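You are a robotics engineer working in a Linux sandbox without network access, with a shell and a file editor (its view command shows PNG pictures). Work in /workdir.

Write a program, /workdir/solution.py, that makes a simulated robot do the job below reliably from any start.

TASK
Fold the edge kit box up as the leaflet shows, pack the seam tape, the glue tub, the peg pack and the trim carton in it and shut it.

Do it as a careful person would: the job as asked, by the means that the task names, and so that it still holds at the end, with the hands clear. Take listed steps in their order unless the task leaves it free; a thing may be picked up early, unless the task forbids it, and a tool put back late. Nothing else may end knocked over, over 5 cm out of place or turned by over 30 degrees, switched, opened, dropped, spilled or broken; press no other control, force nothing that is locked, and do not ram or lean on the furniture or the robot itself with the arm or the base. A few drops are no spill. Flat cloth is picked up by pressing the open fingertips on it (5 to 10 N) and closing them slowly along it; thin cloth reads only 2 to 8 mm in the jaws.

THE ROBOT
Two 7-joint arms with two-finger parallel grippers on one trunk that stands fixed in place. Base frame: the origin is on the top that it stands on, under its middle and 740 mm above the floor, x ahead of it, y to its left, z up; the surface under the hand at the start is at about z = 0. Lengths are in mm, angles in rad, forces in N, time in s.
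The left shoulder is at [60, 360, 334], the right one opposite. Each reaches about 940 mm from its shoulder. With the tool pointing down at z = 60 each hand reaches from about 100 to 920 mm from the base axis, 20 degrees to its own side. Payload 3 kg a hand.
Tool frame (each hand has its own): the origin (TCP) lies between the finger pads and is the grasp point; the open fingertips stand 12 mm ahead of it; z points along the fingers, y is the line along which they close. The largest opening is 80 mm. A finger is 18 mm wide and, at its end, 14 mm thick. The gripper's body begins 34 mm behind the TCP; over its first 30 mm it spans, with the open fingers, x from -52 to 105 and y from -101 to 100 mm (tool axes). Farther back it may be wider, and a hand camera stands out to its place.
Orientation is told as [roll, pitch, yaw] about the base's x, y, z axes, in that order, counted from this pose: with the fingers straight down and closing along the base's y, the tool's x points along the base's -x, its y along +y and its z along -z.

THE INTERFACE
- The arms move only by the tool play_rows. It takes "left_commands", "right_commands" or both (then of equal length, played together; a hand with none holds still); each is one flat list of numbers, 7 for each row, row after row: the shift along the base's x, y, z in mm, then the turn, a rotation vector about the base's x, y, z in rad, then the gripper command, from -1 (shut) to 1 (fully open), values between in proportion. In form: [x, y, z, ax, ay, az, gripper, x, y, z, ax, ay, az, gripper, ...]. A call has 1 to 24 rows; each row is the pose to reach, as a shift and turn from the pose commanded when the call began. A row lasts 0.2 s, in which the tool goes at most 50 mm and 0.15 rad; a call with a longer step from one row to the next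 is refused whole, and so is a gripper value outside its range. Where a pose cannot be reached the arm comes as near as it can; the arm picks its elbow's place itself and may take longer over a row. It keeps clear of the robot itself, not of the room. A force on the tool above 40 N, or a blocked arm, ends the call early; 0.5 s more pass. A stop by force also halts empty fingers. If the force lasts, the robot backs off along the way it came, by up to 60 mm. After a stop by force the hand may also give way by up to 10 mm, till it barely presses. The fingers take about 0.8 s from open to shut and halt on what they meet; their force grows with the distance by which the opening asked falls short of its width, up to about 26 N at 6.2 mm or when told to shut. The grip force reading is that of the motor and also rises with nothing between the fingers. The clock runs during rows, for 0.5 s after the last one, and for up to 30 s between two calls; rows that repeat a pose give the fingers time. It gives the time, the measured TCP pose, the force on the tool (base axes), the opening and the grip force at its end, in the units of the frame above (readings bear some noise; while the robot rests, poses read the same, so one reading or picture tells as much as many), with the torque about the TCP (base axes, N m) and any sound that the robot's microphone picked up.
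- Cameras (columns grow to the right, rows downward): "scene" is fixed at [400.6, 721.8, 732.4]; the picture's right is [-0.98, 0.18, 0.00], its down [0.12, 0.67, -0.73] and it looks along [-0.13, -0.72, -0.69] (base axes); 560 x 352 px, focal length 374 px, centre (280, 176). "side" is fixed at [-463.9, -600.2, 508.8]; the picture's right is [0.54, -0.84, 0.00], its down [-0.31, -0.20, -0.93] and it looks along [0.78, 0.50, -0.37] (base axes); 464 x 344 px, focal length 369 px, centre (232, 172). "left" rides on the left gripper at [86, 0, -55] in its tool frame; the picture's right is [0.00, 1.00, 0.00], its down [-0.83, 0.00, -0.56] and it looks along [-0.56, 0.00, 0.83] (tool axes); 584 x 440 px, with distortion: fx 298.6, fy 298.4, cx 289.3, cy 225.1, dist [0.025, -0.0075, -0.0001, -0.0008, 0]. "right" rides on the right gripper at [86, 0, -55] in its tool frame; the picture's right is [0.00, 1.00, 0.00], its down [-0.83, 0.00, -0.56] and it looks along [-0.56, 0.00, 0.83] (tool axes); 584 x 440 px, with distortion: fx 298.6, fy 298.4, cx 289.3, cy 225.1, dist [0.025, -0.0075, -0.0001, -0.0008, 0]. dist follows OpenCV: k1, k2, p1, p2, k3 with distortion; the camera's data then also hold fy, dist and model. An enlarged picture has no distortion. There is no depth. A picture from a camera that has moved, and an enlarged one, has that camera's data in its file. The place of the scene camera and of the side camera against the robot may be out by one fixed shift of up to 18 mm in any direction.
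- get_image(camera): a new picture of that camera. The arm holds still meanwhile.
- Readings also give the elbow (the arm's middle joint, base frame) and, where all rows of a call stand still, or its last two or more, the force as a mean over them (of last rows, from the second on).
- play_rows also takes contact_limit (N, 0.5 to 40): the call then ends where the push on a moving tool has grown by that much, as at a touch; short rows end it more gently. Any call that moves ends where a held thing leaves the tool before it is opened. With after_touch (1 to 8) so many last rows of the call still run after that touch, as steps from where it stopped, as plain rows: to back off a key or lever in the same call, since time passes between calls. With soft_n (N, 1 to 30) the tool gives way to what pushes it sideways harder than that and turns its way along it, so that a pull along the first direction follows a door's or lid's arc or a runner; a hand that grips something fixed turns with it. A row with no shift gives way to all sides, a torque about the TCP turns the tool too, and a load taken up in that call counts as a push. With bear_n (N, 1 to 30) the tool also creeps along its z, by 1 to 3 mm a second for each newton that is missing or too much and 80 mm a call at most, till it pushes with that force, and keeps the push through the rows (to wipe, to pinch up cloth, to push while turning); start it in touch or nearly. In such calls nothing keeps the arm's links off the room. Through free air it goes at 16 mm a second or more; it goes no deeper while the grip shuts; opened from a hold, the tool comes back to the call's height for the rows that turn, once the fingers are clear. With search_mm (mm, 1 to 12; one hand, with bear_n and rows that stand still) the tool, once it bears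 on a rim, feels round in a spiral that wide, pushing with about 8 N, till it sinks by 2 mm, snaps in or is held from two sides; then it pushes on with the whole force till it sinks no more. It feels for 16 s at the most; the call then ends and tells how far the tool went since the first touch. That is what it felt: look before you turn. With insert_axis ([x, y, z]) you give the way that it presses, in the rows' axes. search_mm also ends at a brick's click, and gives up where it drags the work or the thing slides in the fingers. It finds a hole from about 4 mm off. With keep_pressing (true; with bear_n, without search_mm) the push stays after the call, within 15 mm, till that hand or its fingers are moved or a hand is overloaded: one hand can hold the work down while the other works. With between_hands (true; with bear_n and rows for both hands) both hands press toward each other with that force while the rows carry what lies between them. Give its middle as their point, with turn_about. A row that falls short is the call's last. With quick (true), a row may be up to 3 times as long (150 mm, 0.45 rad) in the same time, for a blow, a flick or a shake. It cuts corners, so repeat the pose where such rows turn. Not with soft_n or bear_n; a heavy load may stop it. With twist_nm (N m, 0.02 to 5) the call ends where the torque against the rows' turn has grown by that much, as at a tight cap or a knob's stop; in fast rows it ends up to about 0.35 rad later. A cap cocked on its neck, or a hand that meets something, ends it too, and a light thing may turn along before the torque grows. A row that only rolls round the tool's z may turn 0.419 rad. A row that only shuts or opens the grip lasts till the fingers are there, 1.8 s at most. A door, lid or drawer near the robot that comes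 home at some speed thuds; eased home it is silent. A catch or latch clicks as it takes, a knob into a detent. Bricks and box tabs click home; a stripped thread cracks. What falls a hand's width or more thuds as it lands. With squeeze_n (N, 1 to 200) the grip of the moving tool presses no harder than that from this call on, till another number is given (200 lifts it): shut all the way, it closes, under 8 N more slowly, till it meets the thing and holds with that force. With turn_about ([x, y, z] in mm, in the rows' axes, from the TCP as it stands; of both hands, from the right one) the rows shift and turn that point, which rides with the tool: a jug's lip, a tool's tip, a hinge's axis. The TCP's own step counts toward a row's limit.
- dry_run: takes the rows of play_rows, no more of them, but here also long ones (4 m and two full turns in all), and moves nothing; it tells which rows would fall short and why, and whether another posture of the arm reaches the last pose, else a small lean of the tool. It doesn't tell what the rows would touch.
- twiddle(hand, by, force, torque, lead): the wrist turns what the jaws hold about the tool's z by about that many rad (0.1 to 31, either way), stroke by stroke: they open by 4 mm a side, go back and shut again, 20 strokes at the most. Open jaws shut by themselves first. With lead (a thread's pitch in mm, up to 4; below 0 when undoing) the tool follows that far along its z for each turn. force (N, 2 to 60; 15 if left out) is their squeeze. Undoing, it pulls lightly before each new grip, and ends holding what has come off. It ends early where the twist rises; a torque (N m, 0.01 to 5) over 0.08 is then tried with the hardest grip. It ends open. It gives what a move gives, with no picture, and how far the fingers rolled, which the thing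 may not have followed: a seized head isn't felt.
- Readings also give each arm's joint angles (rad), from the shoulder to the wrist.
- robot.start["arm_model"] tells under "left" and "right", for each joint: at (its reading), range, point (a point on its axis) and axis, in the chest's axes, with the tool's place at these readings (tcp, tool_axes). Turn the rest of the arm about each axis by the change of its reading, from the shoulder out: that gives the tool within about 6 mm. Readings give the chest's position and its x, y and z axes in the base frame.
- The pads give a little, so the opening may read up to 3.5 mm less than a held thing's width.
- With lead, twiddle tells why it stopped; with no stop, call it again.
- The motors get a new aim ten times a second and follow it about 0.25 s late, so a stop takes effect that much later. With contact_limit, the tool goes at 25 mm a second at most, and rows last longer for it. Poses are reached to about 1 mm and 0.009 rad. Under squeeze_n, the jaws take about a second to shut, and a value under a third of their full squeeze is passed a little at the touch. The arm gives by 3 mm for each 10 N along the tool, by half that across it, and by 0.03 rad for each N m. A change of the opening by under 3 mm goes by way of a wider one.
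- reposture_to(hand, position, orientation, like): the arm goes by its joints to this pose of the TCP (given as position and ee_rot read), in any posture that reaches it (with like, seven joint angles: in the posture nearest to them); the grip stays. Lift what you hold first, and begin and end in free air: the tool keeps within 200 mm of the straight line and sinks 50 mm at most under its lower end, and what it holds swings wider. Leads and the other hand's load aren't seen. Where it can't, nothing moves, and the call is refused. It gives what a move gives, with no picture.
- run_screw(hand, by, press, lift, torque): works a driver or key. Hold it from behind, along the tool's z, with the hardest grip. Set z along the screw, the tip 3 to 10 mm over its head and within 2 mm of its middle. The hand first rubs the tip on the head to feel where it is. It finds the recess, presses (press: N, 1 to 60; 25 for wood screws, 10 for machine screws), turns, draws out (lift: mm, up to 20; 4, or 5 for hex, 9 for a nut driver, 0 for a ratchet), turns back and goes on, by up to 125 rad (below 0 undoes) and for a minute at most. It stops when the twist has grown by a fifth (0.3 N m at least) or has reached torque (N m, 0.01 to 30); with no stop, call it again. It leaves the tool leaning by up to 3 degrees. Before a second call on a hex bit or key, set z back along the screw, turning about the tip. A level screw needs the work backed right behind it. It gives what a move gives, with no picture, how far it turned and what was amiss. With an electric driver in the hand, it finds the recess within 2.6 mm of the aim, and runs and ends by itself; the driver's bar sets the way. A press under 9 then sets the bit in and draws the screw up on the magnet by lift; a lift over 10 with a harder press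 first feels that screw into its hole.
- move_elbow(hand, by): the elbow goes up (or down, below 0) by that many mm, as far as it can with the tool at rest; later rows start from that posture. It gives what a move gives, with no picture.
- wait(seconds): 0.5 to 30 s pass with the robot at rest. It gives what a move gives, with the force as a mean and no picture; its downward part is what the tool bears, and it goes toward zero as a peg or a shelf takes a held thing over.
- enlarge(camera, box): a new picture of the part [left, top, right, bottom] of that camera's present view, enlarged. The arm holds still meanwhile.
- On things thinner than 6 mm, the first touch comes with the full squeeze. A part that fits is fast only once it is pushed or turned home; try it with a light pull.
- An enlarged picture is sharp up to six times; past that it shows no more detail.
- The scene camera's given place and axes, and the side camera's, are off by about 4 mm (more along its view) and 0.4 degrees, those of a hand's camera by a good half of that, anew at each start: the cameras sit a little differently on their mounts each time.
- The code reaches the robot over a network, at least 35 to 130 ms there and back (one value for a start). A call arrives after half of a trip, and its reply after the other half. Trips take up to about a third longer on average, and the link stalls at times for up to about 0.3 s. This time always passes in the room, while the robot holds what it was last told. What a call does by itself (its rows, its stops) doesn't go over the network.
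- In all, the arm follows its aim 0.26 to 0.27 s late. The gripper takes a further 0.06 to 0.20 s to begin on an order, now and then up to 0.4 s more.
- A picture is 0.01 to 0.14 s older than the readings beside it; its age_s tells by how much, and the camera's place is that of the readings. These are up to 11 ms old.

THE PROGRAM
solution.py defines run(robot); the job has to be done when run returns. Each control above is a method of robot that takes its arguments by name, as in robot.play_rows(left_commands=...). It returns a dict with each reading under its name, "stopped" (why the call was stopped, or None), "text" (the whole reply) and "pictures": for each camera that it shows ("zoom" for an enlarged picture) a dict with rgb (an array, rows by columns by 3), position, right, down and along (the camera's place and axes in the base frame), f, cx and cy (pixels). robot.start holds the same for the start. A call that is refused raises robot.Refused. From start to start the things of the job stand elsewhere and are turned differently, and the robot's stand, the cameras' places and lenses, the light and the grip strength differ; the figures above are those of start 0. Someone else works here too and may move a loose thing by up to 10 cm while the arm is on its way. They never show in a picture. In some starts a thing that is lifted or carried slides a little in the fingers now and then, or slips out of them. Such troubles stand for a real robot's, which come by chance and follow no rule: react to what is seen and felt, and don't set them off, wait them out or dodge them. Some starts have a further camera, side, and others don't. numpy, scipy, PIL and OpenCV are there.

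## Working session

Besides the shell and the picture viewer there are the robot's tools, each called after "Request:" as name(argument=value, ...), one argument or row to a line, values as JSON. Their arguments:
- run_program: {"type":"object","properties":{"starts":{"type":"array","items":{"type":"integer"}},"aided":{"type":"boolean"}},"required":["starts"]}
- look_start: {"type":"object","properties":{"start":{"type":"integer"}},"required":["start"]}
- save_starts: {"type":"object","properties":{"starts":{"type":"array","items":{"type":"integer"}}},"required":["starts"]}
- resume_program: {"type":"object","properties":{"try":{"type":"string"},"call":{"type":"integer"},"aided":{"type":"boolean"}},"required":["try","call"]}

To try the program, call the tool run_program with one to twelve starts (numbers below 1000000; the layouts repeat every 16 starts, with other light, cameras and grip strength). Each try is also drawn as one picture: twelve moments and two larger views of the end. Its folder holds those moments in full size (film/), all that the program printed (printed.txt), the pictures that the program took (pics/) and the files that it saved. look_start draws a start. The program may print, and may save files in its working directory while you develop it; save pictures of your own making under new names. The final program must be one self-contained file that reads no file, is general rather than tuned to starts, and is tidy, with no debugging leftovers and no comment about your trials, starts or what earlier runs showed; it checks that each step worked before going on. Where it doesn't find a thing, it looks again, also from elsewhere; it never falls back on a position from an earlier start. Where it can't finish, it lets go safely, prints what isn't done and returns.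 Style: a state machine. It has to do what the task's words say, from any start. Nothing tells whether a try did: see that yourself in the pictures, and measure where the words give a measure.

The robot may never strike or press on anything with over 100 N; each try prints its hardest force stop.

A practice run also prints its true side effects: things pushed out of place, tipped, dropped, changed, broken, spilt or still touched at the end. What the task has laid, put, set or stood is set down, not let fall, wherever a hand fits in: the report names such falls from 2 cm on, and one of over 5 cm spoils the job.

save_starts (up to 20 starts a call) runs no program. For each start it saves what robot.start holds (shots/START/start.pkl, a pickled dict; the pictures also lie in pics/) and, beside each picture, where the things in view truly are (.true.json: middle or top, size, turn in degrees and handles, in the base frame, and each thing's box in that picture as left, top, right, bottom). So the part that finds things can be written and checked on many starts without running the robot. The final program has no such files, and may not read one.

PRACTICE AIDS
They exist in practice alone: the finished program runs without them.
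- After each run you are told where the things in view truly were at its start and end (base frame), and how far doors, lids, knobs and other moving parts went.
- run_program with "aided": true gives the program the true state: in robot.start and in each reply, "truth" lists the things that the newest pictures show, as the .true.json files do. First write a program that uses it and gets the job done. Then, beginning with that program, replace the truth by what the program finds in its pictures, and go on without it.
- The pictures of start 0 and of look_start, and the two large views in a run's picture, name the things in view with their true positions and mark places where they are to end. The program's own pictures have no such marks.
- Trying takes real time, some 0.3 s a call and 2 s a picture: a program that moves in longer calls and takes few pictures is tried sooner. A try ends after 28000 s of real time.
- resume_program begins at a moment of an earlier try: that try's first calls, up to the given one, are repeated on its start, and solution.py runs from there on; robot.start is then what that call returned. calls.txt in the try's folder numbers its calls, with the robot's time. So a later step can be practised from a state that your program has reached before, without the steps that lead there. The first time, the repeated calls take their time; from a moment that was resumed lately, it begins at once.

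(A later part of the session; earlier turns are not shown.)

```bash
cd /workdir && cat src/60_packing*; cat build.sh R.py S.sh G.sh V.sh; ls src tmp | head -100
```

```text
# ---------------------------------------------------------------- handling the items

WORK_AREA = ((40, 160), (100, -120), (183, -275), (360, -290), (392, -260), (445, -130), (440, 60), (390, 300))
PARKING = (350, -420, 0)
LANE = 365.0          # up to this x a hand may turn freely
GRIP_HEIGHT = 7.5     # of the fingertips over an item's foot
ITEM_SQUEEZE = 14
CARRY_HEIGHT = 32     # of an item's foot, which passes over the other items
OVER_THE_WALL = 62
GATE = (60, -165)     # where an item is lifted over the front wall, in the box frame
ACROSS = BASE.tool(90)
LEANS = (14, 22, 26, 30, 36, 42, 47, 52)
Held = namedtuple('Held', 'item size')


def in_lane(pose):
    return moved(pose, (min(0.0, LANE - pose.p[0]), 0, 0))


def hover(grip):
    """The pose from which the hand looks at an item."""
    return raised(backed_off(grip, 65), 45)


def descent(grip):
    """The pose from which the hand feels its way down to the grip."""
    return backed_off(raised(grip, 12), 16 / -grip.R[2, 2])


def in_work_area(item, place, margin):
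    area = np.float32(WORK_AREA)
    return max(cv2.pointPolygonTest(area, (x, y), True) for x, y, _ in footprint(item, place)) > -margin


def span(item, place, R):
    """The item's size along the line on which the fingers close."""
    return item.length if abs(R[:, 1] @ place.Q[:, 0]) > 0.7 else item.width


def item_grip(item, place, R, foot=0.0):
    """The pose in which the open fingers stand round the item. A hand that leans far has to grip higher."""
    height = GRIP_HEIGHT + 4 + np.interp(math.degrees(math.acos(min(1.0, -R[2, 2]))), (40, 52), (0, 4))
    return place.put((0, 0, foot + height), R, min(80, span(item, place, R) + 16), (0, 0, TIP - 4))


def lifted(grip):
    return kept_off('right', raised(grip, CARRY_HEIGHT), 5)


def haul(item, start, place):
    """The way on which the held item is carried, without being turned, to over that place."""
    return route('right', start, raised(item_grip(item, place, start.R), CARRY_HEIGHT, 0))


class Packer:
    """The steps in which the right hand moves the items: out of the way at first, and into the box later."""

    def __init__(self, arms, bench):
        self.arms, self.bench, self.held, self.packed = arms, bench, None, set()

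    # -- planning

    def others(self, item):
        return TABLE.draw(*(footprint(other, place) for other, place in self.bench.places.items() if other != item))

    def fixtures(self):
        """The mask of the box and of all that is not seen to be bare table, with a margin for what overhangs."""
        return TABLE.grow(TABLE.draw(*plates(self.bench.box, self.bench.folds)) | 1 - cv2.medianBlur(self.bench.bare, 5), 20)

    def open_spots(self, item, taken):
        """The places, off the mask `taken`, with room round them for the item and the fingers."""
        room = np.ones(((item.width + 56) // 8 * 2 + 1, (item.length + 20) // 8 * 2 + 1), np.uint8)
        spots = TABLE.places()[cv2.dilate(taken | self.fixtures(), room) == 0]
        distance = np.linalg.norm(spots[:, :2] - SHOULDER['right'], axis=1)
        return spots[(distance > NEAREST_WRIST + 20) & (distance < 700) & (spots[:, 0] > 250) & (spots[:, 1] < -60)]

    def room(self, grip, space):
        """By how much the hand keeps off everything. `space` holds the distances from the low things on the table."""
        tips = [(0, side * (grip.opening / 2 + 6), TIP) for side in (-1, 1)]
        points = grip.p + np.vstack([HAND_POINTS, tips]) @ grip.R.T
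        return min(*map(self.bench.clearance, (grip, raised(grip, CARRY_HEIGHT), hover(grip))),
                   *(TABLE.at(space, point) - 9 for point in points if point[2] < 30))

    def grips(self, item, place, leans=(0,)):
        """The grips that could take the item from that place, the best first. The wrist leans away from the camera."""
        space, options = TABLE.distances(self.others(item)), []
        lengthwise = item.length < 75 and leans[0] > 0
        for yaw in place.yaw + np.arange(0, 360, 15 if item.round else 90 if lengthwise else 180):
            for lean in leans:
                grip = item_grip(item, place, BASE.tool(yaw, lean, yaw))
                x, y, _ = wrist_place('right', grip)
                reach = shoulder_room('right', grip, raised(grip, CARRY_HEIGHT), hover(grip)) + (lean / 2 or -8)
                if abs(wrap(yaw - math.degrees(math.atan2(y, x)) - 45)) < 150 and reach > 0:
                    gap = min(reach, self.room(grip, space))
                    effort = lean + span(item, place, grip.R) + 0.04 * abs(wrap(yaw - 90))
                    options += [(effort - 2 * min(gap, 10), grip)] * int(gap > 0)
        return [grip for _, grip in sorted(options, key=lambda option: option[0])]

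    def parking_spot(self, item):
        spots = self.open_spots(item, TABLE.draw(WORK_AREA) | self.others(item))
        space = TABLE.distances(self.others(item))
        for x, y, _ in spots[np.argsort(np.linalg.norm(spots - PARKING, axis=1))]:
            place = Frame(x, y, 90)
            if not in_work_area(item, place, 24) and self.room(item_grip(item, place, ACROSS), space) > 8:
                return place
        raise Trouble(f'there is no room for the {item.name}')

    def handy_spot(self, item, R):
        """The nearest spot at which the hand, turned as R, can put the item, and the upright hand can take it."""
        origin, others = self.bench.places[item], self.others(item)
        spots, space = self.open_spots(item, TABLE.grow(others, 25)), TABLE.distances(others | 1 - self.bench.bare)
        for x, y, _ in spots[np.argsort(np.linalg.norm(spots - origin.o, axis=1))][:3000:2]:
            place = Frame(x, y, origin.yaw)
            if self.room(item_grip(item, place, R), space) > 10 and self.grips(item, place):
                return place
        return None

    def is_parked(self, item):
        place = self.bench.places[item]
        return not in_work_area(item, place, 14) and bool(self.grips(item, place))

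    def approach(self, grip):
        """The way to where the hand looks at the item before it takes it."""
        x = hover(grip).p[0]
        gate = moved(hover(grip), (np.clip(x, 240, LANE) - x, 0, 60))
        return route('right', self.arms.aim['right'], kept_off('right', gate, 15)) + [hover(grip)]

    def can_follow(self, grip, *path):
        """Whether the hand can go to the grip, lift the item and carry it along the path."""
        path = self.approach(grip) + [descent(grip), grip, lifted(grip), *path]
        return min(map(self.bench.clearance, self.arms.rows('right', path, 40, 15))) > 0 and self.arms.reaches('right', path)

    # -- taking and setting down

    def spot(self, item, foot=0.0):
        """Find the item in the hand's picture, about where it is thought to be. Tells whether it lay there."""
        known = self.bench.places[item]
        score, place = fit_item(self.bench.view('right'), item, known, foot)
        if score < 0.85:
            raise Trouble(f'the {item.name} is not where it was')
        place = Frame(*place.o[:2], known.yaw + (0 if item.round else wrap(place.yaw - known.yaw, 0, 180)))
        self.bench.places[item] = place
        return np.linalg.norm(place.o - known.o) < 15 and abs(place.yaw - known.yaw) < 15

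    def holds(self):
        return bool(self.held) and -6 < self.arms.width('right') - self.held.size < 3

    def check_held(self):
        if not self.holds():
            raise Trouble(f'the {self.held.item.name} is not between the fingers')

    def take(self, item, grip):
        """Grip the item and lift it, unless it is found to lie elsewhere by now. Tells whether it is held."""
        arms, known = self.arms, self.bench.places[item]
        arms.move('right', *self.approach(grip))
        if not self.spot(item):
            self.withdraw()
            return False
        place = self.bench.places[item]
        grip = item_grip(item, place, turn_z(place.yaw - known.yaw) @ grip.R)
        self.grasp(item, grip)
        self.convey(lifted(grip), step=10)
        return True

    def grasp(self, item, grip):
        arms = self.arms
        arms.move('right', descent(grip))
        if arms.feel('right', grip, 4, step=4) and arms.pose('right').p[2] > grip.p[2] + 3:
            raise Trouble(f'a finger came down on something beside the {item.name}')
        arms.stay('right', 2, 0, squeeze_n=ITEM_SQUEEZE)
        self.held = Held(item, span(item, self.bench.places[item], grip.R))
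        self.check_held()

    def convey(self, *path, step=25):
        self.arms.move('right', *[raised(pose, 0, 0) for pose in path], step=step, carrying=True)
        self.check_held()

    def lower(self, grip):
        """Lower the held item till it bears on something. Tells whether that was about at the pose `grip`."""
        if not self.arms.feel('right', raised(grip, 8, 0), 3, step=5):
            self.arms.move('right', raised(grip, -6, 0), contact_limit=2, step=1.5)
        return self.arms.pose('right').p[2] - grip.p[2] < 14

    def release(self, play):
        self.arms.stay('right', 3, min(80, self.held.size + play))
        self.held = None

    def withdraw(self):
        self.arms.move('right', kept_off('right', raised(in_lane(self.arms.aim['right']), 70), 10))

    def set_down(self, place, R, *path):
        """Carry the held item along the path and put it at that place. Tells whether the table was free there."""
        item = self.held.item
        grip = item_grip(item, place, R)
        self.convey(*path, raised(grip, CARRY_HEIGHT))
        if not self.lower(grip):
            self.convey(raised(grip, CARRY_HEIGHT), step=10)
            self.bench.bare &= 1 - TABLE.draw(footprint(item, place))
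            return False
        self.release(16)
        self.bench.places[item] = place
        self.arms.move('right', raised(grip, 30), hover(grip), step=20)
        self.spot(item)
        self.withdraw()
        return True

    def put_aside(self):
        """Set down whatever the hand still holds, where it is."""
        if self.holds():
            self.arms.sync('right')
            self.arms.shift('right', (self.arms.tip('right')[2] - GRIP_HEIGHT + 3) * DOWN, contact_limit=2.5, step=3)
            self.release(8)
        self.held = None

    # -- clearing the table

    def park(self):
        """Put the held item at a free spot outside the work area."""
        while self.held:
            place = self.parking_spot(self.held.item)
            start = in_lane(self.arms.aim['right'])
            end = in_lane(raised(item_grip(self.held.item, place, ACROSS), CARRY_HEIGHT))
            self.set_down(place, ACROSS, start, *route('right', start, end))

    def fetch(self, item, grip, place):
        """Carry the item, without turning it, to a handier place, or back if that place is not free."""
        if self.take(item, grip):
            origin = self.bench.places[item]
            for goal in (Frame(*place.o[:2], origin.yaw), origin):
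                start = self.arms.aim['right']
                if self.set_down(goal, start.R, *haul(item, start, goal)):
                    break
            self.put_aside()
        self.arms.home(['right'])

    def get_at(self, items):
        """Take up one of the items or, if the upright hand can take none, fetch one with the hand leaning."""
        places = self.bench.places
        self.arms.travel(left=ASIDE['left'])
        for item in items:
            for grip in self.grips(item, places[item])[:8]:
                if self.can_follow(grip):
                    return self.take(item, grip)
        for item in sorted(items, key=lambda item: -places[item].o[0]):
            for grip in filter(self.can_follow, self.grips(item, places[item], LEANS)[:60]):
                place = self.handy_spot(item, grip.R)
                if place and self.can_follow(grip, *haul(item, lifted(grip), place)):
                    return self.fetch(item, grip, place)
        raise Trouble('the hand does not get at the ' + ' or the '.join(item.name for item in items))

    def clear_table(self):
        for _ in range(4 * len(ITEMS)):
            in_the_way = [item for item in ITEMS if not self.is_parked(item)]
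            if not in_the_way:
                return self.bench.look()
            self.get_at(in_the_way)
            self.park()
        raise Trouble('the table is not clear')

    # -- packing

    def carry_in(self, item):
        """Take the item from the table, see how it sits in the fingers and lift it over the front wall."""
        arms, box = self.arms, self.bench.box
        for _ in range(3):
            if not self.held:
                self.get_at([item])
        if not self.held:
            raise Trouble(f'the {item.name} does not come within reach')
        start, gate = arms.aim['right'], box.child(*GATE, 90)
        before = item_grip(item, gate, box.tool(90), CARRY_HEIGHT)
        out = in_lane(moved(start, (0, min(0.0, before.p[1] - start.p[1]), 0)))
        self.convey(out, *route('right', out, before))
        score, seen = fit_item(self.bench.view('right'), item, gate, CARRY_HEIGHT, reach=25)
        crept = box.local(seen.o)[1] - GATE[1]
        self.convey(raised(before, OVER_THE_WALL - CARRY_HEIGHT), step=20)
        self.stow(item, crept if score > 0.85 and abs(crept) > 3 else 0.0)

    def stow(self, item, crept=0.0):
        """Set the held item down at its berth. It has crept that far along the box's y in the fingers."""
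        arms, box = self.arms, self.bench.box
        goal = item_grip(item, box.child(item.berth[0], item.berth[1] - crept, 90), box.tool(90), CARD)
        self.bench.places[item] = box.child(*item.berth, 90)
        self.convey(raised(goal, OVER_THE_WALL - CARD), step=20)
        if not self.lower(goal):
            before = item_grip(item, box.child(*GATE, 90), box.tool(90), OVER_THE_WALL)
            self.convey(raised(goal, OVER_THE_WALL - CARD), before, step=15)
            self.park()
            raise Trouble(f'the {item.name} came down on something')
        self.release(8)
        arms.move('right', raised(goal, 32, arms.aim['right'].opening), step=8)
        if item.slide:
            self.slide(item, box)

    def slide(self, item, box):
        """Push the item along the floor with the shut fingers, which have no room to set it down by a wall."""
        def pusher(x, z):
            return box.put((x - math.copysign(item.width / 2 + FINGER_THICK, item.slide), item.berth[1], z), box.tool(90))

        arms, start = self.arms, item.berth[0] - math.copysign(8, item.slide)
        arms.shut('right')
        arms.move('right', pusher(start, 42), step=10)
        if arms.feel('right', pusher(start, 11), 3, step=5):
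            raise Trouble(f'a finger came down on the {item.name}')
        arms.feel('right', pusher(item.berth[0] + item.slide, 11), 4, step=4)
        arms.shift('right', -box.Q[:, 0] * math.copysign(3, item.slide), step=3)
        self.bench.places[item] = box.child(item.berth[0] + item.slide, item.berth[1], 90)

    def look_in(self, item):
        """Find the item in the box. Tells whether it lies where it should."""
        box = self.bench.box
        self.arms.rise(100, ['right'])
        for station in ((0, 0, 170), (35, -30, 150), (10, 30, 195)):
            with suppress(Trouble):
                self.arms.travel(right=box.put(station, box.tool(90), 80))
                self.spot(item, CARD)
                place = self.bench.places[item]
                miss = box.local(place.o)[:2] - item.berth - (item.slide, 0)
                return np.abs(miss).max() < 8 and (item.round or abs(wrap(place.yaw - box.yaw - 90, 0, 180)) < 12)
        raise Trouble(f'the {item.name} is not seen in the box')

    def stow_again(self, item):
        """Take up an item that lies amiss in the box and set it down anew, if the fingers have room to."""
        arms, box, place = self.arms, self.bench.box, self.bench.places[item]
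        space = TABLE.distances(self.others(item))
        for yaw in sorted(range(0, 181, 15), key=lambda yaw: abs(yaw - 90)):
            R = box.tool(yaw if item.round else wrap(place.yaw - box.yaw, 90, 180))
            grip = item_grip(item, place, R, CARD)._replace(opening=item.width + 10)
            knuckles = [(x, s * (grip.opening / 2 + KNUCKLE), 0) for x in (-FINGER_HALF, FINGER_HALF) for s in (-1, 1)]
            x, y, _ = box.local(grip.p + knuckles @ R.T).T
            if np.abs(x).max() < 84 and np.abs(y).max() < 73 and self.room(grip, space) > 0:
                arms.travel(right=raised(grip, 70))
                self.grasp(item, grip)
                self.convey(raised(grip, OVER_THE_WALL - CARD), step=10)
                return self.stow(item)

    def pack(self, item):
        if not self.bench.is_boxed(item):
            self.carry_in(item)
        if not self.look_in(item):
            self.stow_again(item)
            self.look_in(item)
        x, y, _ = self.bench.box.local(footprint(item, self.bench.places[item])).T
        if np.abs(x).max() > 82 or y.min() < -71 or y.max() > 80:
            raise Trouble(f'the {item.name} is in the way of the lid')
        self.packed.add(item)
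        self.bench.look()


#!/bin/bash
# ./build.sh            -> final program
# ./build.sh dev [file] -> with the logging wrapper (and a further file of overrides)
cd /workdir; cat src/[1-7]*.py > solution.py
if [ "$1" = dev ]; then cat dev.py $2 >> solution.py; fi
python3 -m py_compile solution.py && wc -l solution.py
"""R.py RUN START 'state name' [occurrence] [extra override lines...] : build a dev program that resumes there"""
import sys,pickle,zlib,base64,subprocess
run,start,state=sys.argv[1:4]; k=int(sys.argv[4]) if len(sys.argv)>4 else 0
s=[x for x in pickle.load(open(f'/workdir/runs/{run}_start{start}/snaps.pkl','rb')) if x['state']==state][k]
open('/workdir/tmp/o2.py','w').write(f"TRIES = 2\nRESUME_ = {base64.b64encode(zlib.compress(pickle.dumps(s)))!r}\n"+'\n'.join(sys.argv[5:])+'\n')
subprocess.run(['/workdir/build.sh','dev','tmp/o2.py']); print('call',s['n'],'t',s['t'])
#!/bin/bash
# ./S.sh RUN : one line per start, and the troubles
for d in $(ls -d runs/$1_start* | sort -V); do echo "## ${d#runs/} $(tail -1 $d/log.txt | cut -c5-90)"; grep '^\*\*\*\|REFUSED' $d/log.txt | sed -e 's/\*\*\* TROUBLE in/  */' -e 's/(the readings are.*//' -e 's/; the commanded.*//' | cut -c1-${W:-170}; done
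#!/bin/bash
# ./G.sh run start [before] [after] [which] : context around troubles
grep -n -m ${5:-9} -B${3:-8} -A${4:-1} '^\*\*\*\|REFUSED' runs/$1_start$2/log.txt | sed -e 's/^[0-9]*[-:]//' -e 's/ F([-0-1]\{1,2\}\.[0-9],[-0-1]\{1,2\}\.[0-9],[-0-1]\{1,2\}\.[0-9])//g' | cut -c1-${W:-250}
#!/bin/bash
# ./V.sh RUN START 'from' 'to' : compact log
sed -n "/$3/,/${4:-=== END}/p" runs/$1_start$2/log.txt | grep -v "look:2\|hold_down:2\|lift_edge:\(8\|9\|12\|14\|17\)<\|dry \[\]" | sed -e 's/ F([-0-1]\{1,2\}\.[0-9],[-0-1]\{1,2\}\.[0-9],[-0-1]\{1,2\}\.[0-9])//g' -e 's/<[a-z_]*:[0-9]*//' -e 's/ t[0-9]* / /' -e 's/\.[0-9]\([,)]\)/\1/g' -e 's/ pic .*//' -e 's/ [LR]BE=90\/[0-9]*//g' | cut -c1-${W:-170}
src:
10_geometry.py
20_vision.py
30_motion.py
40_bench.py
50_folding.py
60_packing.py
70_job.py

tmp:
a.png
a.txt
b.txt
c1.py
d1.py
d2.py
d3.py
d4.py
dbg.py
e.py
ed1.py
ed2.py
ed3.py
ed4.py
ed5.py
f1.txt
f2.txt
fake_sol.py
fk
g1.py
g2.py
hand.png
leaf.png
log.txt
m1.py
o1.py
o1.txt
o2.py
o2.txt
o3.py
o4.py
o5.py
o6.py
o7.py
o8.py
ortho.png
ov.png
ov.py
p1.py
pc.py
pk.py
pk2.txt
pk3.py
s1.py
s2.py
scenes0.png
scenes1.png
sides.png
src_061
src_068
src_069
sub.py
sweep.py
t.py
top.txt
v.png
v.py
v1.py
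v10.py
v2.py
v3.py
v4.py
v5.py
v6.py
v7.py
v9.py
```

```bash
cd /workdir && cat dev.py; cat Q.py; for s in 0 13 2 1; do echo "#### $s"; W=260 ./V.sh 069 $s 'roll and lock' 'back ears\|=== END' | head -24; done
```

```text
# ================================================================ development logging (not part of the final program)
import pickle, time, sys, base64, zlib, traceback
np.set_printoptions(precision=1, suppress=True, linewidth=220)
D_ = dict(n=0, t=0.0, known={}, things={}, t0=time.time(), box=None, job=None, pics=[], cpu=0.0, tilt=0, notes=[])
LOG_ = open('log.txt', 'w')
QLOG_ = open('joints.txt', 'w')
RENAME_ = {'lid flap': 'flap', 'left lid wing': 'left wing', 'right lid wing': 'right wing'}
RESUME_ = None
STOP_AT_ = None
PATCH_ = lambda job: None


def log(*a):
    print(*a, file=LOG_, flush=True)


def ab_(n):
    return 'LID' if n == 'lid' else 'FL' if n == 'flap' else ''.join(w[0] for w in n.split()).upper()


def v_(v, d=1):
    return '(' + ','.join(f'{x:.{d}f}' for x in v) + ')'


def fr_(f):
    return f'({f.o[0]:.1f},{f.o[1]:.1f},{f.yaw:.1f})'


def remember_(reply):
    truth = reply.get('truth') or []
    changed = {}
    for x in truth:
        if 'now' in x:
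            n = RENAME_.get(x['name'][13:], x['name'][13:])
            if abs(D_['known'].get(n, 0) - x['now']) >= 1:
                changed[n] = x['now']
            D_['known'][n] = x['now']
        elif 'centre' in x:
            D_['things'][x['name']] = x
    b = [x for x in truth if x['name'] == 'edge kit box']
    if b:
        box = Frame(*b[0]['centre'][:2], b[0]['yaw'])
        D_['tilt'] = b[0]['tilt']
        C = {'right side': (111, 0), 'left side': (-111, 0), 'front wall': (0, -106), 'back wall': (0, 106), 'lid': (0, 207),
             'wall top': (0, -134), 'flap': (0, 303.4)}
        T = panel_frames(D_['known'])
        a, w = [(0, 0)], [b[0]['centre'][:2]]
        for x in truth:
            n = RENAME_.get(x['name'][13:], x['name'][13:])
            if n in C and (n not in ('lid', 'flap') or any(y['name'].endswith('back wall') for y in truth)):
                a.append((T[n][0] @ [*C[n], 1.5] + T[n][1])[:2]); w.append(x['centre'][:2])
        if len(a) > 3:
            a, w = np.array(a, float), np.array(w, float)
            a0, w0 = a - a.mean(0), w - w.mean(0)
            yaw = math.degrees(math.atan2((a0[:, 0] * w0[:, 1] - a0[:, 1] * w0[:, 0]).sum(), (a0 * w0).sum()))
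            box = Frame(*(w.mean(0) - turn_z(yaw)[:2, :2] @ a.mean(0)), yaw)
        D_['box'] = box
    return changed


HB_ = {'body': ((0, 0, -67), (20, 102, 33)), 'mid': ((0, 0, -72), (31, 55, 28)), 'small': ((-40, 0, -61), (12, 18, 19)),
       'cam': ((90, 0, -62), (15, 18, 18)), 'brk': ((50, 0, -76), (30, 8, 12))}


def hand_sdf_(P, pose):
    L = (P - pose.p) @ pose.R
    o = {}
    for n, (c, h) in HB_.items():
        q = np.abs(L - c) - h
        o[n] = (np.linalg.norm(np.maximum(q, 0), axis=1) + np.minimum(q.max(1), 0)).min()
    o['wrist'] = (np.linalg.norm(L - np.c_[np.zeros((len(L), 2)), np.clip(L[:, 2], -225, -135)], axis=1) - 46).min()
    n = min(o, key=o.get)
    return o[n], n


def hp_():
    o = []
    for c, h in HB_.values():
        G = np.array(np.meshgrid(*[np.linspace(-v, v, max(2, int(v / 6) + 1)) for v in h])).reshape(3, -1).T
        o.append(G[(np.abs(np.abs(G) - h) < 1e-6).sum(1) >= 2] + c)
    o.append([(46 * math.cos(a), 46 * math.sin(a), z) for a in np.arange(0, 6.28, 0.4) for z in range(-260, -100, 25)])
    return np.vstack(o)


HP_ = hp_()


def where_():
    f, names = sys._getframe(2), []
    while f:
        c = f.f_code
        s = f.f_locals.get('self')
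        if isinstance(s, (Folder, Packer, Bench, Job)) and c.co_name not in ('run',) and not c.co_name.endswith('_'):
            names.append(f'{c.co_name}:{f.f_lineno - c.co_firstlineno}')
        f = f.f_back
    return '<'.join(names[:2])


plain_call_ = Arms.call


def call_(self, control, **arguments):
    at = where_()
    try:
        reply = plain_call_(self, control, **arguments)
    except Trouble as e:
        log(D_['n'], at, 'REFUSED', str(e)[:300])
        raise
    D_['n'] += 1
    D_['t'] = reply.get('clock', D_['t'])
    changed = remember_(reply)
    angles = ' '.join(f'{ab_(k)}={v:.0f}' for k, v in changed.items())
    if control == 'dry_run':
        log(D_['n'], at, 'dry', [(k, str(v)[:160]) for k, v in reply.items() if 'short' in k])
    elif control == 'get_image':
        D_['pics'].append((D_['n'], arguments['camera']))
        if angles:
            log(D_['n'], at, 'img |', angles)
    else:
        X = D_['box'] or (D_['job'].bench.box if D_['job'] else None) or BASE
        in_base = 'lower' in at and 'pack' not in at or any(w in at for w in ('take', 'park', 'fetch', 'tour', 'set_down', 'withdraw'))
        F = BASE if in_base else X
        s, poses = '', {}
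        for h in HANDS:
            R = Rotation.from_euler('xyz', reply[h + '_ee_rot']).as_matrix() @ TOOL_DOWN
            poses[h] = Pose(np.array(reply[h + '_position'], float), R)
            force = np.array(reply.get(h + '_mean force', reply[h + '_force']), float)
            if h + '_commands' in arguments or arguments.get('hand') == h or np.linalg.norm(force) > 1.8:
                s += f' {h[0].upper()}{v_(F.local(poses[h].p + 12 * R[:, 2]))}'
                s += f' F{v_(force @ F.Q)}' if np.linalg.norm(force) > 1.0 else ''
                s += f' w{reply[h + "_grip_width"]:.1f}'
        for h, o in (HANDS, HANDS[::-1]):
            d, n = hand_sdf_(HP_ @ poses[o].R.T + poses[o].p, poses[h])
            if d < 10:
                s += f' !{h}.{n}-hand {d:.0f}'
        text, stop = reply['text'], reply['stopped']
        print(D_['n'], at or '-', *reply['left_joint angles'], *reply['right_joint angles'], file=QLOG_, flush=True)
        for h in HANDS:
            q = np.array(reply[h + '_joint angles'])
            lo, hi = np.array(self.robot.start['arm_model'][h]['range']).T if 'arm_model' in self.robot.start else (-9, 9)
            if (np.minimum(q - lo, hi - q) < 0.03).any() or 'out of reach' in text:
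                s += f' q{h[0]}' + v_(q, 2)
        notes = [m for m in re.findall(r'heard: [^\n]*|row \d+: the [^\n]{0,80}|leant on[^\n]{0,60}', text)]
        if stop:
            notes.append('touch' if 'as much as was asked' in stop else 'STOP ' + stop[:150])
        b = D_['box']
        log(D_['n'], f't{D_["t"]:.0f}', at, control if control != 'play_rows' else '', s, '|', angles,
            (fr_(b) + (f' tilt{D_["tilt"]}' if D_['tilt'] else '')) if b and not in_base else '', *notes)
    return reply


Arms.call = call_
plain_find_ = Bench.find_box
plain_fit_ = fit_box


def fit_box(*a, **k):
    D_['fit'] = plain_fit_(*a, **k)
    return D_['fit']


def compare_(bench, tag):
    T, f = D_['box'], D_['fit']
    s = f'  FIT {tag} {fr_(f.box)} n{f.matched} {f.share:.2f}'
    if T:
        s += f' err{v_([*T.local(f.box.o)[:2], f.box.yaw - T.yaw])}'
    s += ' ' + ' '.join(f'{ab_(k)}={v:.0f}/{D_["known"].get(k, 0):.0f}' for k, v in f.folds.items() if k not in bench.settled)
    log(s)


def find_box_(self, views):
    before = dict(box=(*self.box.o[:2], self.box.yaw), folds=dict(self.folds), hoped=dict(self.hoped), locked=set(self.settled),
                  seats={h: s.copy() for h, s in self.seats.items()}, pics=D_['pics'][-len(views):], known=dict(D_['known']),
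                  true=D_['box'] and (*D_['box'].o[:2], D_['box'].yaw), at=where_())
    t = time.process_time()
    ok = plain_find_(self, views)
    compare_(self, f'{"ok" if ok else "FAILED"} {time.process_time() - t:.1f}s')
    D_.setdefault('looks', []).append(before)
    pickle.dump(D_['looks'], open('looks.pkl', 'wb'))
    return ok


Bench.find_box = find_box_
plain_fit_item_ = fit_item


def fit_item(view, item, near, foot=0.0, **k):
    score, place = plain_fit_item_(view, item, near, foot, **k)
    x = D_['things'].get(item.name)
    s = f'  SPOT {item.name} {score:.2f} {fr_(place)} moved{v_((place.o - near.o)[:2])}'
    if x:
        s += f' err{v_(place.o[:2] - x["centre"][:2])} {0 if item.round else wrap(place.yaw - x["yaw"], 0, 180):.0f} z{x["foot_top_z"]} tilt{x["tilt"]}'
    if foot:
        s += f' inbox{v_(D_["job"].bench.box.local(place.o)[:2])}'
    log(s, 'pic', D_['pics'][-1:])
    return score, place


def snapshot_(job):
    b, p = job.bench, job.packer
    fr = lambda f: f and (*map(float, f.o[:2]), float(f.yaw))
    return dict(n=D_['n'], t=D_['t'], state=job.state, box=fr(b.box), folds={k: float(v) for k, v in b.folds.items()},
                hoped={k: float(v) for k, v in b.hoped.items()},
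                locked=sorted(b.settled), places={i.name: fr(f) for i, f in b.places.items()},
                bare=None if b.bare is None else np.packbits(b.bare).tobytes(), leaflet=fr(b.leaflet),
                wall=b.wall and float(b.wall), seats={h: s.tolist() for h, s in b.seats.items()},
                packed=[i.name for i in p.packed], known=dict(D_['known']), tours=b.tours)


def restore_(job, s):
    b, p, I = job.bench, job.packer, {i.name: i for i in ITEMS}
    job.state, b.box, b.folds, b.hoped, b.settled = s['state'], Frame(*s['box']), s['folds'], s['hoped'], set(s['locked'])
    b.places = {I[n]: Frame(*f) for n, f in s['places'].items()}
    b.bare = np.unpackbits(np.frombuffer(s['bare'], np.uint8))[:TABLE.shape[0] * TABLE.shape[1]].reshape(TABLE.shape).copy()
    b.leaflet, b.wall, b.tours = Frame(*s['leaflet']), s['wall'], s['tours']
    b.seats = {h: np.array(v) for h, v in s['seats'].items()}
    p.packed = {I[n] for n in s["packed"]}
    D_['known'].update(s['known'])
    D_['n'] += s['n']
    PATCH_(job)


class Quit_(Exception):
    pass


def run(robot):
    if RESUME_:
        robot.start = {**robot.start, **robot.wait(seconds=0.5)}
        D_['n'] += 1
    job = D_['job'] = Job(robot)
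    remember_(robot.start)
    if RESUME_:
        restore_(job, pickle.loads(zlib.decompress(base64.b64decode(RESUME_))))
    snaps = []

    def wrapped(name, state):
        def step_():
            if name == STOP_AT_:
                raise Quit_
            snaps.append(snapshot_(job))
            pickle.dump(snaps, open('snaps.pkl', 'wb'))
            log(f'=== {name} | call {D_["n"]} t{D_["t"]:.0f} real {time.time() - D_["t0"]:.0f}')
            try:
                state()
            except Trouble as e:
                log(f'*** TROUBLE in {name}: {e}')
                raise
            if name == 'find everything':
                compare_(job.bench, 'survey')
                log('  leaflet', fr_(job.bench.leaflet), 'wall', job.bench.wall, *[f'{i.name}{fr_(f)}' for i, f in job.bench.places.items()])
        return step_

    job.states = {name: wrapped(name, state) for name, state in job.states.items()}
    plain_recover = job.recover

    def recover_():
        try:
            plain_recover()
        except Trouble as e:
            log(f'*** TROUBLE in recovery: {e}')
            raise

    job.recover = recover_
    try:
        job.run()
    except Quit_:
        pass
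    except Exception:
        log('*** CRASH', traceback.format_exc())
        print(traceback.format_exc()[-600:])
    log(f'=== END state={job.state} call {D_["n"]} t{D_["t"]:.0f} real {time.time() - D_["t0"]:.0f}')
"""Q.py RUN START [from] [to] : joint angles and arm gaps per call"""
import sys; sys.path.insert(0,'/workdir')
import numpy as np, armsim
a=int(sys.argv[3]) if len(sys.argv)>3 else 0; b=int(sys.argv[4]) if len(sys.argv)>4 else 9999; lim=float(sys.argv[5]) if len(sys.argv)>5 else 999
for l in open(f'/workdir/runs/{sys.argv[1]}_start{sys.argv[2]}/joints.txt'):
    w=l.split(); n=int(w[0]); q=np.array(w[2:],float)
    if a<=n<=b:
        g=armsim.gap(q[:7],q[7:])
        if g[0]<lim: print(n,w[1],f'{g[0]:.0f}',*g[1:],np.round(q[:7],1),np.round(q[7:],1))
#### 0
=== roll and lock the front wall | call 243 real 587
244 roll_front:16   L(-34,51,96) w0.0 R(-1,-202,70) w80.0 |  (273,-17,27)
246 hold_down:3   L(-35,51,6) w0.0 |  (273,-17,27) touch
247 hold_down:5   L(-35,52,4) F(0,1,18) w0.0 |  (273,-17,27)
252 lift_edge:10   L(-36,52,4) F(0,0,24) w0.0 R(-2,-198,1) w80.0 |  (273,-17,27) touch
256 lift_edge:21   L(-35,51,4) F(0,2,23) w0.0 R(-1,-196,12) F(1,-3,-1) w80.0 | IW=3 WT=3 FW=5 (273,-17,27)
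257 lift_edge:21   L(-35,51,4) F(0,2,23) w0.0 R(-1,-192,32) F(0,-4,-0) w80.0 | IW=7 WT=8 FW=12 (273,-17,27)
258 lift_edge:21   L(-35,51,3) F(0,2,23) w0.0 R(-1,-184,50) w80.0 | IW=9 WT=10 FW=20 (273,-17,27)
259 roll_front:19   L(-36,51,4) F(0,1,24) w0.0 R(45,-132,88) F(0,-0,2) w79.8 | IW=10 WT=36 RFE=85 FW=70 RS=81 LFE=85 (273,-17,27)
260 roll_front:20   L(-35,51,4) F(-0,2,24) w0.0 R(46,-91,52) F(-1,1,7) w79.9 | RFE=105 WT=73 FW=87 IW=13 LS=84 RS=84 LFE=106 (273,-17,27)
261 roll_front:21   L(-36,51,4) F(-0,2,23) w0.0 R(46,-76,45) F(0,-0,4) w49.9 | RFE=102 WT=91 IW=9 LS=91 RS=91 LFE=104 (273,-17,27)
262 roll_front:23   L(-36,51,4) F(0,2,24) w0.0 R(46,-73,44) F(-6,-4,23) w45.9 | RFE=104 WT=90 IW=13 FW=88 LFE=105 (273,-17,27)
263 roll_front:24   L(-35,52,5) F(1,0,7) w0.0 R(46,-69,46) F(2,-0,3) w37.9 | RFE=98 IW=10 RS=90 LFE=101 (273,-17,27) STOP stopped in row 4 (right hand): the force on the tool passed its limit at 45 N (the readings are from after the stop); the commanded pose i
*** TROUBLE in roll and lock the front wall: stopped in row 4 (right hand): the force on the tool passed its limit at 45 N (the readings are from after the stop); the commanded pose is now the measured one
264 let_go:14   L(-35,59,45) w0.0 R(46,-69,45) F(-0,0,3) w37.4 | RFE=96 WT=93 LFE=99 (273,-17,27)
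265 let_go:14   R(43,-99,86) w36.1 | IW=4 WT=63 RFE=85 LS=81 FW=64 LFE=84 RS=83 (261,5,29)
266 let_go:15   L(-34,33,107) w0.0 R(43,-102,108) w36.1 | IW=3 WT=52 RFE=82 FW=49 (260,7,29)
267 let_go:15   R(-43,-179,248) w79.7 |  (260,7,29)
268 let_go:15   L(124,116,247) w79.9 |  (260,7,29)
269 let_go:15 reposture_to  L(123,117,247) w79.9 |  (260,7,29)
270 let_go:15 reposture_to  R(-44,-179,247) w79.7 |  (260,7,29)
  FIT ok 0.2s (259,6,29) n314 0.98 err(-1,-0,-0) LS=83/81 RS=83/83 LFE=81/83 RFE=81/82 FW=49/49 WT=30/52 IW=29/3
=== roll and lock the front wall | call 272 real 671
273 bring:15   R(-182,-548,318) w79.7 |  (260,7,29)
#### 13
=== roll and lock the front wall | call 258 real 548
259 roll_front:16   L(-34,51,95) w0.1 R(0,-203,70) w79.7 |  (272,-17,27)
261 hold_down:3   L(-35,51,6) F(0,0,2) w0.1 |  (272,-17,27) touch
262 hold_down:5   L(-34,51,4) F(0,1,17) w0.1 |  (272,-17,27)
267 lift_edge:10   L(-34,51,4) F(0,1,23) w0.1 R(-0,-199,1) w79.7 |  (272,-17,27) touch
271 lift_edge:21   L(-34,51,4) F(1,2,23) w0.1 R(-0,-196,13) F(1,-3,1) w79.7 | IW=3 WT=3 FW=5 (272,-16,27)
272 lift_edge:21   L(-34,51,3) F(1,4,24) w0.1 R(-0,-191,33) F(1,-2,0) w79.8 | IW=7 WT=8 FW=12 (272,-16,27)
273 lift_edge:21   L(-35,51,3) F(1,3,24) w0.1 R(-1,-184,51) F(-1,-3,-1) w79.2 | IW=9 WT=10 FW=20 (272,-16,27)
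274 roll_front:19   L(-34,51,3) F(0,3,23) w0.1 R(45,-132,88) F(0,-2,1) w79.2 | IW=10 WT=36 LS=80 RFE=85 FW=70 RS=80 LFE=85 (271,-16,27)
275 roll_front:20   L(-34,51,3) F(1,3,24) w0.1 R(46,-91,52) F(-2,0,7) w79.9 | RFE=106 WT=74 FW=87 IW=13 LS=84 RS=84 LFE=106 (271,-17,27)
276 roll_front:21   L(-34,51,3) F(0,3,25) w0.1 R(46,-75,45) F(-0,-1,3) w50.4 | RFE=105 WT=91 IW=9 LS=91 RS=91 LFE=104 (271,-17,27)
277 roll_front:23   L(-35,51,3) F(0,3,24) w0.1 R(46,-74,44) F(-6,-6,21) w45.5 | RFE=102 IW=13 LFE=101 (272,-16,27)
278 roll_front:24   L(-35,51,5) F(0,1,8) w0.1 R(46,-70,44) F(0,1,3) w35.8 | RFE=92 WT=84 IW=28 FW=85 LS=89 RS=89 LFE=91 (272,-16,27) STOP stopped in row 5 (right hand): the force on the tool passed its limit at 42 N (the readings are from after the stop); the 
*** TROUBLE in roll and lock the front wall: stopped in row 5 (right hand): the force on the tool passed its limit at 42 N (the readings are from after the stop); the commanded pose is now the measured one
279 let_go:14   L(-35,58,45) w0.1 R(46,-70,44) F(0,-0,2) w35.3 |  (272,-16,27)
280 let_go:14   R(44,-105,84) w35.3 | IW=18 WT=56 LS=82 RFE=83 FW=58 LFE=83 RS=82 (257,11,29)
281 let_go:15   L(-33,27,107) w0.1 R(44,-106,108) w35.7 | IW=16 WT=50 RFE=81 FW=47 (256,11,29)
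282 let_go:15   R(-41,-183,248) w80.0 |  (256,11,29)
283 let_go:15   L(123,113,248) w80.0 |  (256,11,29)
284 let_go:15 reposture_to  L(124,113,247) w80.0 |  (256,11,29)
285 let_go:15 reposture_to  R(-42,-184,248) w80.0 |  (256,11,29)
  FIT ok 0.3s (256,10,29) n302 0.99 err(-0,-0,-0) LS=83/82 RS=82/82 LFE=81/82 RFE=81/81 FW=47/47 WT=37/50 IW=30/16
=== roll and lock the front wall | call 287 real 621
288 bring:15   R(-179,-553,317) w80.0 |  (256,11,29)
#### 2
=== roll and lock the front wall | call 243 real 554
244 roll_front:16   L(-35,53,94) w0.0 R(-1,-203,70) w79.8 |  (272,-17,27)
246 hold_down:3   L(-36,52,6) w0.0 |  (272,-17,27) touch
247 hold_down:5   L(-36,52,3) F(0,1,18) w0.0 |  (272,-17,27)
252 lift_edge:10   L(-36,52,3) F(0,0,23) w0.0 R(-1,-198,1) w79.8 |  (272,-17,27) touch
256 lift_edge:21   L(-36,52,3) F(1,2,24) w0.0 R(-0,-196,13) F(2,-5,0) w79.9 | IW=3 WT=4 FW=5 (272,-16,27)
257 lift_edge:21   L(-36,52,3) F(0,2,23) w0.0 R(-1,-191,33) F(1,-3,0) w79.9 | IW=7 WT=8 FW=12 (272,-16,27)
258 lift_edge:21   L(-36,52,3) F(0,2,24) w0.0 R(-1,-184,50) w79.8 | IW=9 WT=10 FW=20 (272,-16,27)
259 roll_front:19   L(-36,52,3) F(-1,2,24) w0.0 R(45,-133,88) F(0,-1,2) w79.8 | IW=10 WT=31 RFE=85 FW=72 LFE=86 RS=79 (272,-16,27)
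260 roll_front:20   L(-36,52,4) F(2,12,24) w0.0 R(45,-100,60) F(-4,-21,23) w77.8 | WT=40 FW=99 IW=2 RFE=145 LS=72 RS=77 LFE=130 (272,-15,27)
261 roll_front:21   L(-36,52,3) F(0,5,24) w0.0 R(44,-83,54) F(-2,-18,21) w47.8 | RFE=126 WT=56 IW=12 FW=97 LS=76 RS=75 LFE=125 (272,-14,28)
262 roll_front:23   L(-36,52,5) F(-0,1,7) w0.0 R(44,-84,56) F(-0,-1,5) w50.5 | RFE=120 IW=9 FW=96 LFE=120 (273,-13,28) STOP stopped in row 2 (right hand): the force on the tool passed its limit at 40 N (the readings are from after the stop); the commanded pose
*** TROUBLE in roll and lock the front wall: stopped in row 2 (right hand): the force on the tool passed its limit at 40 N (the readings are from after the stop); the commanded pose is now the measured one
263 let_go:14   L(-37,58,44) w0.0 R(44,-85,56) F(-0,1,4) w49.2 | RFE=117 WT=60 IW=11 FW=93 LS=77 RS=77 LFE=117 (272,-12,29)
264 let_go:14   R(38,-139,95) w46.4 | IW=2 WT=31 RFE=82 FW=54 LFE=84 (247,25,33)
265 let_go:15   L(-32,16,109) w0.0 R(38,-139,107) w46.4 |  (247,25,33)
266 let_go:15   L(132,86,247) w79.7 R(-55,-197,247) w79.9 |  (247,25,33)
267 let_go:15 reposture_to  L(132,87,247) w79.7 |  (247,25,33)
268 let_go:15 reposture_to  R(-54,-197,248) w79.9 |  (247,25,33)
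  FIT ok 0.3s (245,23,33) n369 0.98 err(-2,-0,-0) LS=79/77 RS=76/77 LFE=81/84 RFE=81/82 FW=53/53 WT=6/31 IW=30/2
=== roll and lock the front wall | call 270 real 625
271 bring:15   R(-218,-555,318) w79.9 |  (247,25,33)
272 hold_side:4   L(-94,24,83) w36.0 |  (247,25,33)
273 hold_side:5   L(-93,25,23) w36.0 |  (247,25,33)
#### 1
=== roll and lock the front wall | call 157 real 411
158 roll_front:16   L(-34,51,95) w0.0 R(-0,-202,71) w80.0 |  (274,-17,26)
160 hold_down:3   L(-34,52,6) w0.0 |  (273,-17,26) touch
161 hold_down:5   L(-34,51,3) F(0,1,18) w0.0 |  (273,-17,26)
166 lift_edge:10   L(-34,52,3) F(-0,1,26) w0.0 R(-0,-198,1) w79.9 |  (274,-17,26) touch
170 lift_edge:21   L(-34,52,3) F(1,2,25) w0.0 R(-1,-196,14) F(0,-6,-0) w80.0 | IW=3 WT=4 FW=5 (273,-17,27)
171 lift_edge:21   L(-34,51,3) F(0,2,26) w0.0 R(-0,-191,33) F(0,-3,-0) w80.0 | IW=7 WT=8 FW=12 (273,-16,27)
172 lift_edge:21   L(-34,51,3) F(0,2,25) w0.0 R(-1,-184,52) w80.0 | IW=9 WT=10 FW=21 (273,-16,27)
173 roll_front:19   L(-34,51,3) F(0,2,25) w0.0 R(46,-131,88) w79.7 | IW=10 WT=36 LS=81 RFE=85 FW=70 RS=80 LFE=85 (273,-17,26)
174 roll_front:20   L(-34,51,3) F(0,1,23) w0.0 R(45,-92,52) F(-1,0,6) w79.9 | RFE=106 WT=74 FW=87 IW=13 LS=84 RS=84 LFE=105 (273,-17,27)
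175 roll_front:21   L(-34,51,3) F(-0,0,24) w0.0 R(45,-75,46) F(0,-0,3) w50.3 | RFE=103 WT=90 IW=9 LS=90 RS=90 LFE=103 (273,-17,27)
176 roll_front:23   L(-34,51,3) F(0,1,23) w0.0 R(46,-74,41) F(-3,-5,17) w45.4 | RFE=97 WT=93 IW=16 LS=92 RS=92 LFE=97 (273,-17,27)
177 roll_front:24   L(-34,51,3) F(0,0,23) w0.0 R(46,-72,25) F(-1,3,4) w36.0 | RFE=90 IW=44 WT=97 LS=90 RS=90 LFE=90 (273,-17,27)
178 roll_front:26   L(-51,91,40) w0.0 R(46,-66,24) F(0,-0,3) w35.7 | IW=39 (276,-22,26)
179 roll_front:27   R(46,-70,21) F(-0,2,1) w27.3 | IW=54 (274,-19,26) STOP stopped in row 4 (right hand): the held thing left the tool; the commanded pose is now the measured one
180 roll_front:27   R(46,-70,9) F(0,-1,2) w25.5 | IW=62 (274,-21,26)
181 lock_front:3   R(46,-73,10) F(-0,-0,3) w18.4 | IW=89 WT=78 RS=89 LS=89 (272,-17,26)
182 lock_front:6 wait  R(46,-78,9) F(-0,-0,3) w8.9 | IW=107 WT=73 (270,-13,26)
183 lock_front:10   R(47,-78,6) F(-6,-0,26) w9.6 | IW=93 WT=88 (270,-13,26) heard: click, click
184 lock_front:14   R(47,-78,6) w28.3 | IW=91 (270,-12,26)
185 lock_front:15   R(46,-78,57) w28.3 |  (270,-12,26)
186 lock_front:16   R(46,-78,57) w0.0 |  (270,-12,26)
187 lock_front:17   R(30,-76,59) w0.0 |  (270,-12,26)
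188 lock_front:18   R(30,-76,52) w0.0 |  (270,-12,26) touch
```

```bash
cd /workdir && for s in 5 6 10 1; do echo "#### $s"; W=200 ./V.sh 068 $s 'roll and lock' 'back ears\|=== END' | grep -v hold_down | sed -n '5,14p' | sed -e 's/ L([-0-9,]*) F([-0-9,]*) w0.[0-9]//' ; done; grep -n "def roll_front" -A28 tmp/src_068/50_folding.py
```

```text
#### 5
247 lift_edge:21   R(-0,-191,32) F(-0,-4,0) w79.8 | IW=7 WT=8 FW=12 (272,-17,27)
248 lift_edge:21   R(-0,-184,50) w79.8 | IW=8 WT=9 FW=21 (273,-17,27)
249 roll_front:17   R(44,-133,88) w79.7 | IW=6 LS=80 WT=19 RFE=88 FW=80 RS=81 LFE=87 (272,-17,27)
250 roll_front:18   R(45,-93,55) F(-0,0,8) w80.2 | RFE=105 WT=54 FW=92 IW=23 LS=82 LFE=105 (272,-17,27)
251 roll_front:19   R(46,-76,47) F(-0,-4,6) w49.1 | RFE=104 WT=75 IW=21 FW=91 LS=88 RS=88 LFE=104 (272,-17,27)
252 roll_front:21   R(45,-72,38) F(1,-1,3) w46.2 | RFE=92 WT=86 IW=29 LS=89 LFE=92 (272,-17,27)
253 roll_front:22   R(45,-71,26) F(-0,2,3) w36.2 | RFE=90 IW=41 WT=97 FW=88 LS=90 RS=90 LFE=90 (273,-17,27)
254 roll_front:24   L(-49,90,40) w0.0 R(45,-67,26) F(0,2,2) w36.3 | IW=38 (274,-20,27)
255 roll_front:25   R(46,-65,10) F(0,-0,3) w36.6 | IW=50 (273,-20,27)
256 lock_front:3   R(45,-70,9) w25.9 | IW=62 (272,-18,27) STOP stopped in row 2 (right hand): the held thing left the tool; the commanded pose is now the measured one
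#### 6
217 lift_edge:21   R(-0,-191,33) F(0,-4,0) w80.2 | IW=7 WT=8 FW=12 (272,-18,27)
218 lift_edge:21   R(-0,-184,52) w80.2 | IW=9 WT=10 FW=20 (272,-18,27)
219 roll_front:17   R(44,-131,88) F(0,-1,3) w80.1 | IW=10 WT=34 LS=80 RFE=85 FW=71 RS=80 LFE=85 (271,-18,27)
220 roll_front:18   R(45,-91,54) F(-0,2,7) w80.2 | RFE=97 WT=43 FW=91 IW=40 RS=81 LFE=97 (271,-18,27)
221 roll_front:19   R(45,-75,46) F(-0,-1,4) w50.1 | WT=54 IW=48 LS=84 RS=84 (271,-18,27)
222 roll_front:21   R(46,-71,38) F(1,-0,5) w46.2 | RFE=94 WT=52 IW=68 LFE=94 (271,-18,27)
223 roll_front:22   R(45,-70,25) F(1,2,3) w36.5 | RFE=89 IW=88 FW=88 WT=55 LFE=89 (272,-18,27)
224 roll_front:24   L(-52,90,40) w0.0 R(45,-66,24) w36.5 | IW=87 WT=52 (274,-22,26)
225 roll_front:25   R(46,-73,9) F(-0,-0,3) w36.0 | RFE=86 FW=72 IW=70 WT=38 RS=83 LS=83 LFE=86 (267,-13,27)
226 lock_front:3   R(46,-74,9) w30.5 | FW=76 IW=101 WT=10 BW=-3 LID=-2 (268,-15,27) tilt7
#### 10
251 lift_edge:21   R(-0,-191,33) F(2,-2,0) w79.9 | IW=7 WT=8 FW=12 (273,-16,27)
252 lift_edge:21   R(-0,-184,50) w79.8 | IW=8 WT=9 FW=20 (273,-16,27)
253 roll_front:17   R(45,-130,88) F(-0,-1,3) w79.7 | IW=11 LS=80 WT=36 RFE=85 FW=70 LFE=85 RS=79 (272,-17,27)
254 roll_front:18   R(45,-91,55) F(0,1,5) w80.1 | RFE=93 WT=47 IW=42 FW=86 RS=81 LFE=90 (272,-17,27)
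255 roll_front:19   R(45,-75,46) F(-1,-0,3) w50.1 | WT=52 IW=54 FW=89 LS=84 RS=84 LFE=94 (272,-17,27)
256 roll_front:21   R(46,-72,39) F(-0,0,5) w46.3 | WT=53 IW=66 FW=91 LS=85 RS=85 (272,-17,27)
257 roll_front:22   R(46,-71,25) F(0,2,1) w39.1 | RFE=89 IW=91 FW=88 WT=51 LFE=89 (272,-17,27)
258 roll_front:24   L(-51,89,40) w0.1 | IW=89 WT=50 (274,-21,26)
259 roll_front:25   R(45,-65,9) F(-2,-1,6) w36.8 | IW=96 WT=49 (273,-23,26)
260 lock_front:3   R(45,-68,9) F(0,-1,3) w30.4 | IW=106 BW=-3 LID=-1 (272,-22,27) tilt7
#### 1
270:    def roll_front(self, box):
271-        """Raise the front wall over the ears with one finger and roll the inner wall over into the box."""
272-        def raising(angle):
273-            turned = np.interp(angle, (45, 90), (0, 1))
274-            clearance = FINGER_HALF * cos(90 * turned) + FINGER_THICK / 2 * sin(90 * turned)
275-            y = -81.5 - offset - 104.5 * cos(angle) - CARD / 2 * sin(angle) - clearance
276-            z = CARD / 2 + 104.5 * sin(angle) - np.interp(angle, (30, 55), (5, 13))
277-            return box.put((46, y, z), box.tool(90 + 90 * turned, 10 * turned, -45), 80, (0, -40 - FINGER_THICK / 2, TIP))
278-
279-        def rolling(angle):
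280-            y, z = (-81.5 - offset, 50.5) + 7 * heading(90 - angle / 2) + 33 * heading(90 - angle) + 1.5 * heading(180 - angle)
281-            return box.put((46, y, z), box.tool(180, 10, -45), 80, (0, -40 - FINGER_THICK, TIP))
282-
283-        arms, rake, holder = self.arms, Rake(box.child(0, -81.5, -90), 105.5, 80, -1), box.tool(-180, 15, 90)
284-        arms.travel(left=box.put((-35, 52, 95), holder, 0), right=rake.pose(0, (113, 0, 70)))
285-        self.hold_down('left', -35, 52, holder)
286-        offset = self.lift_edge('right', rake, ((8, 7, 1.5), (19, 6, 2.2), (30, 4.5, 2.5)))
287-        arms.move('right', *[raising(a) for a in range(35, 91, 5)], step=7)
288-        arms.move('right', *[rolling(a) for a in np.linspace(10, 88, 9)], step=4)
289-        arms.move('right', *[astride_front(box, -53 + 2 * u, 54 - 6 * u, 80 - 30 * u, 10) for u in np.linspace(0, 1, 7)[1:]],
290-                  step=1.5)
291-        arms.move('right', astride_front(box, -50, 38, 46, 6), step=2.5)
292-        arms.move('right', astride_front(box, -54, 24, 36), step=2.5)
293-        arms.sync('left')
294-        arms.move('left', *[moved(arms.aim['left'], box.Q @ by) for by in ((0, 3, 20), (-15, 35, 45))], step=15)
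295-        arms.move('right', astride_front(box, -50, 9, 36), step=2.5)
296-
297-    def lock_front(self, box):
298-        """Pinch the inner wall against the outer one and press its tabs home into the slots."""
```

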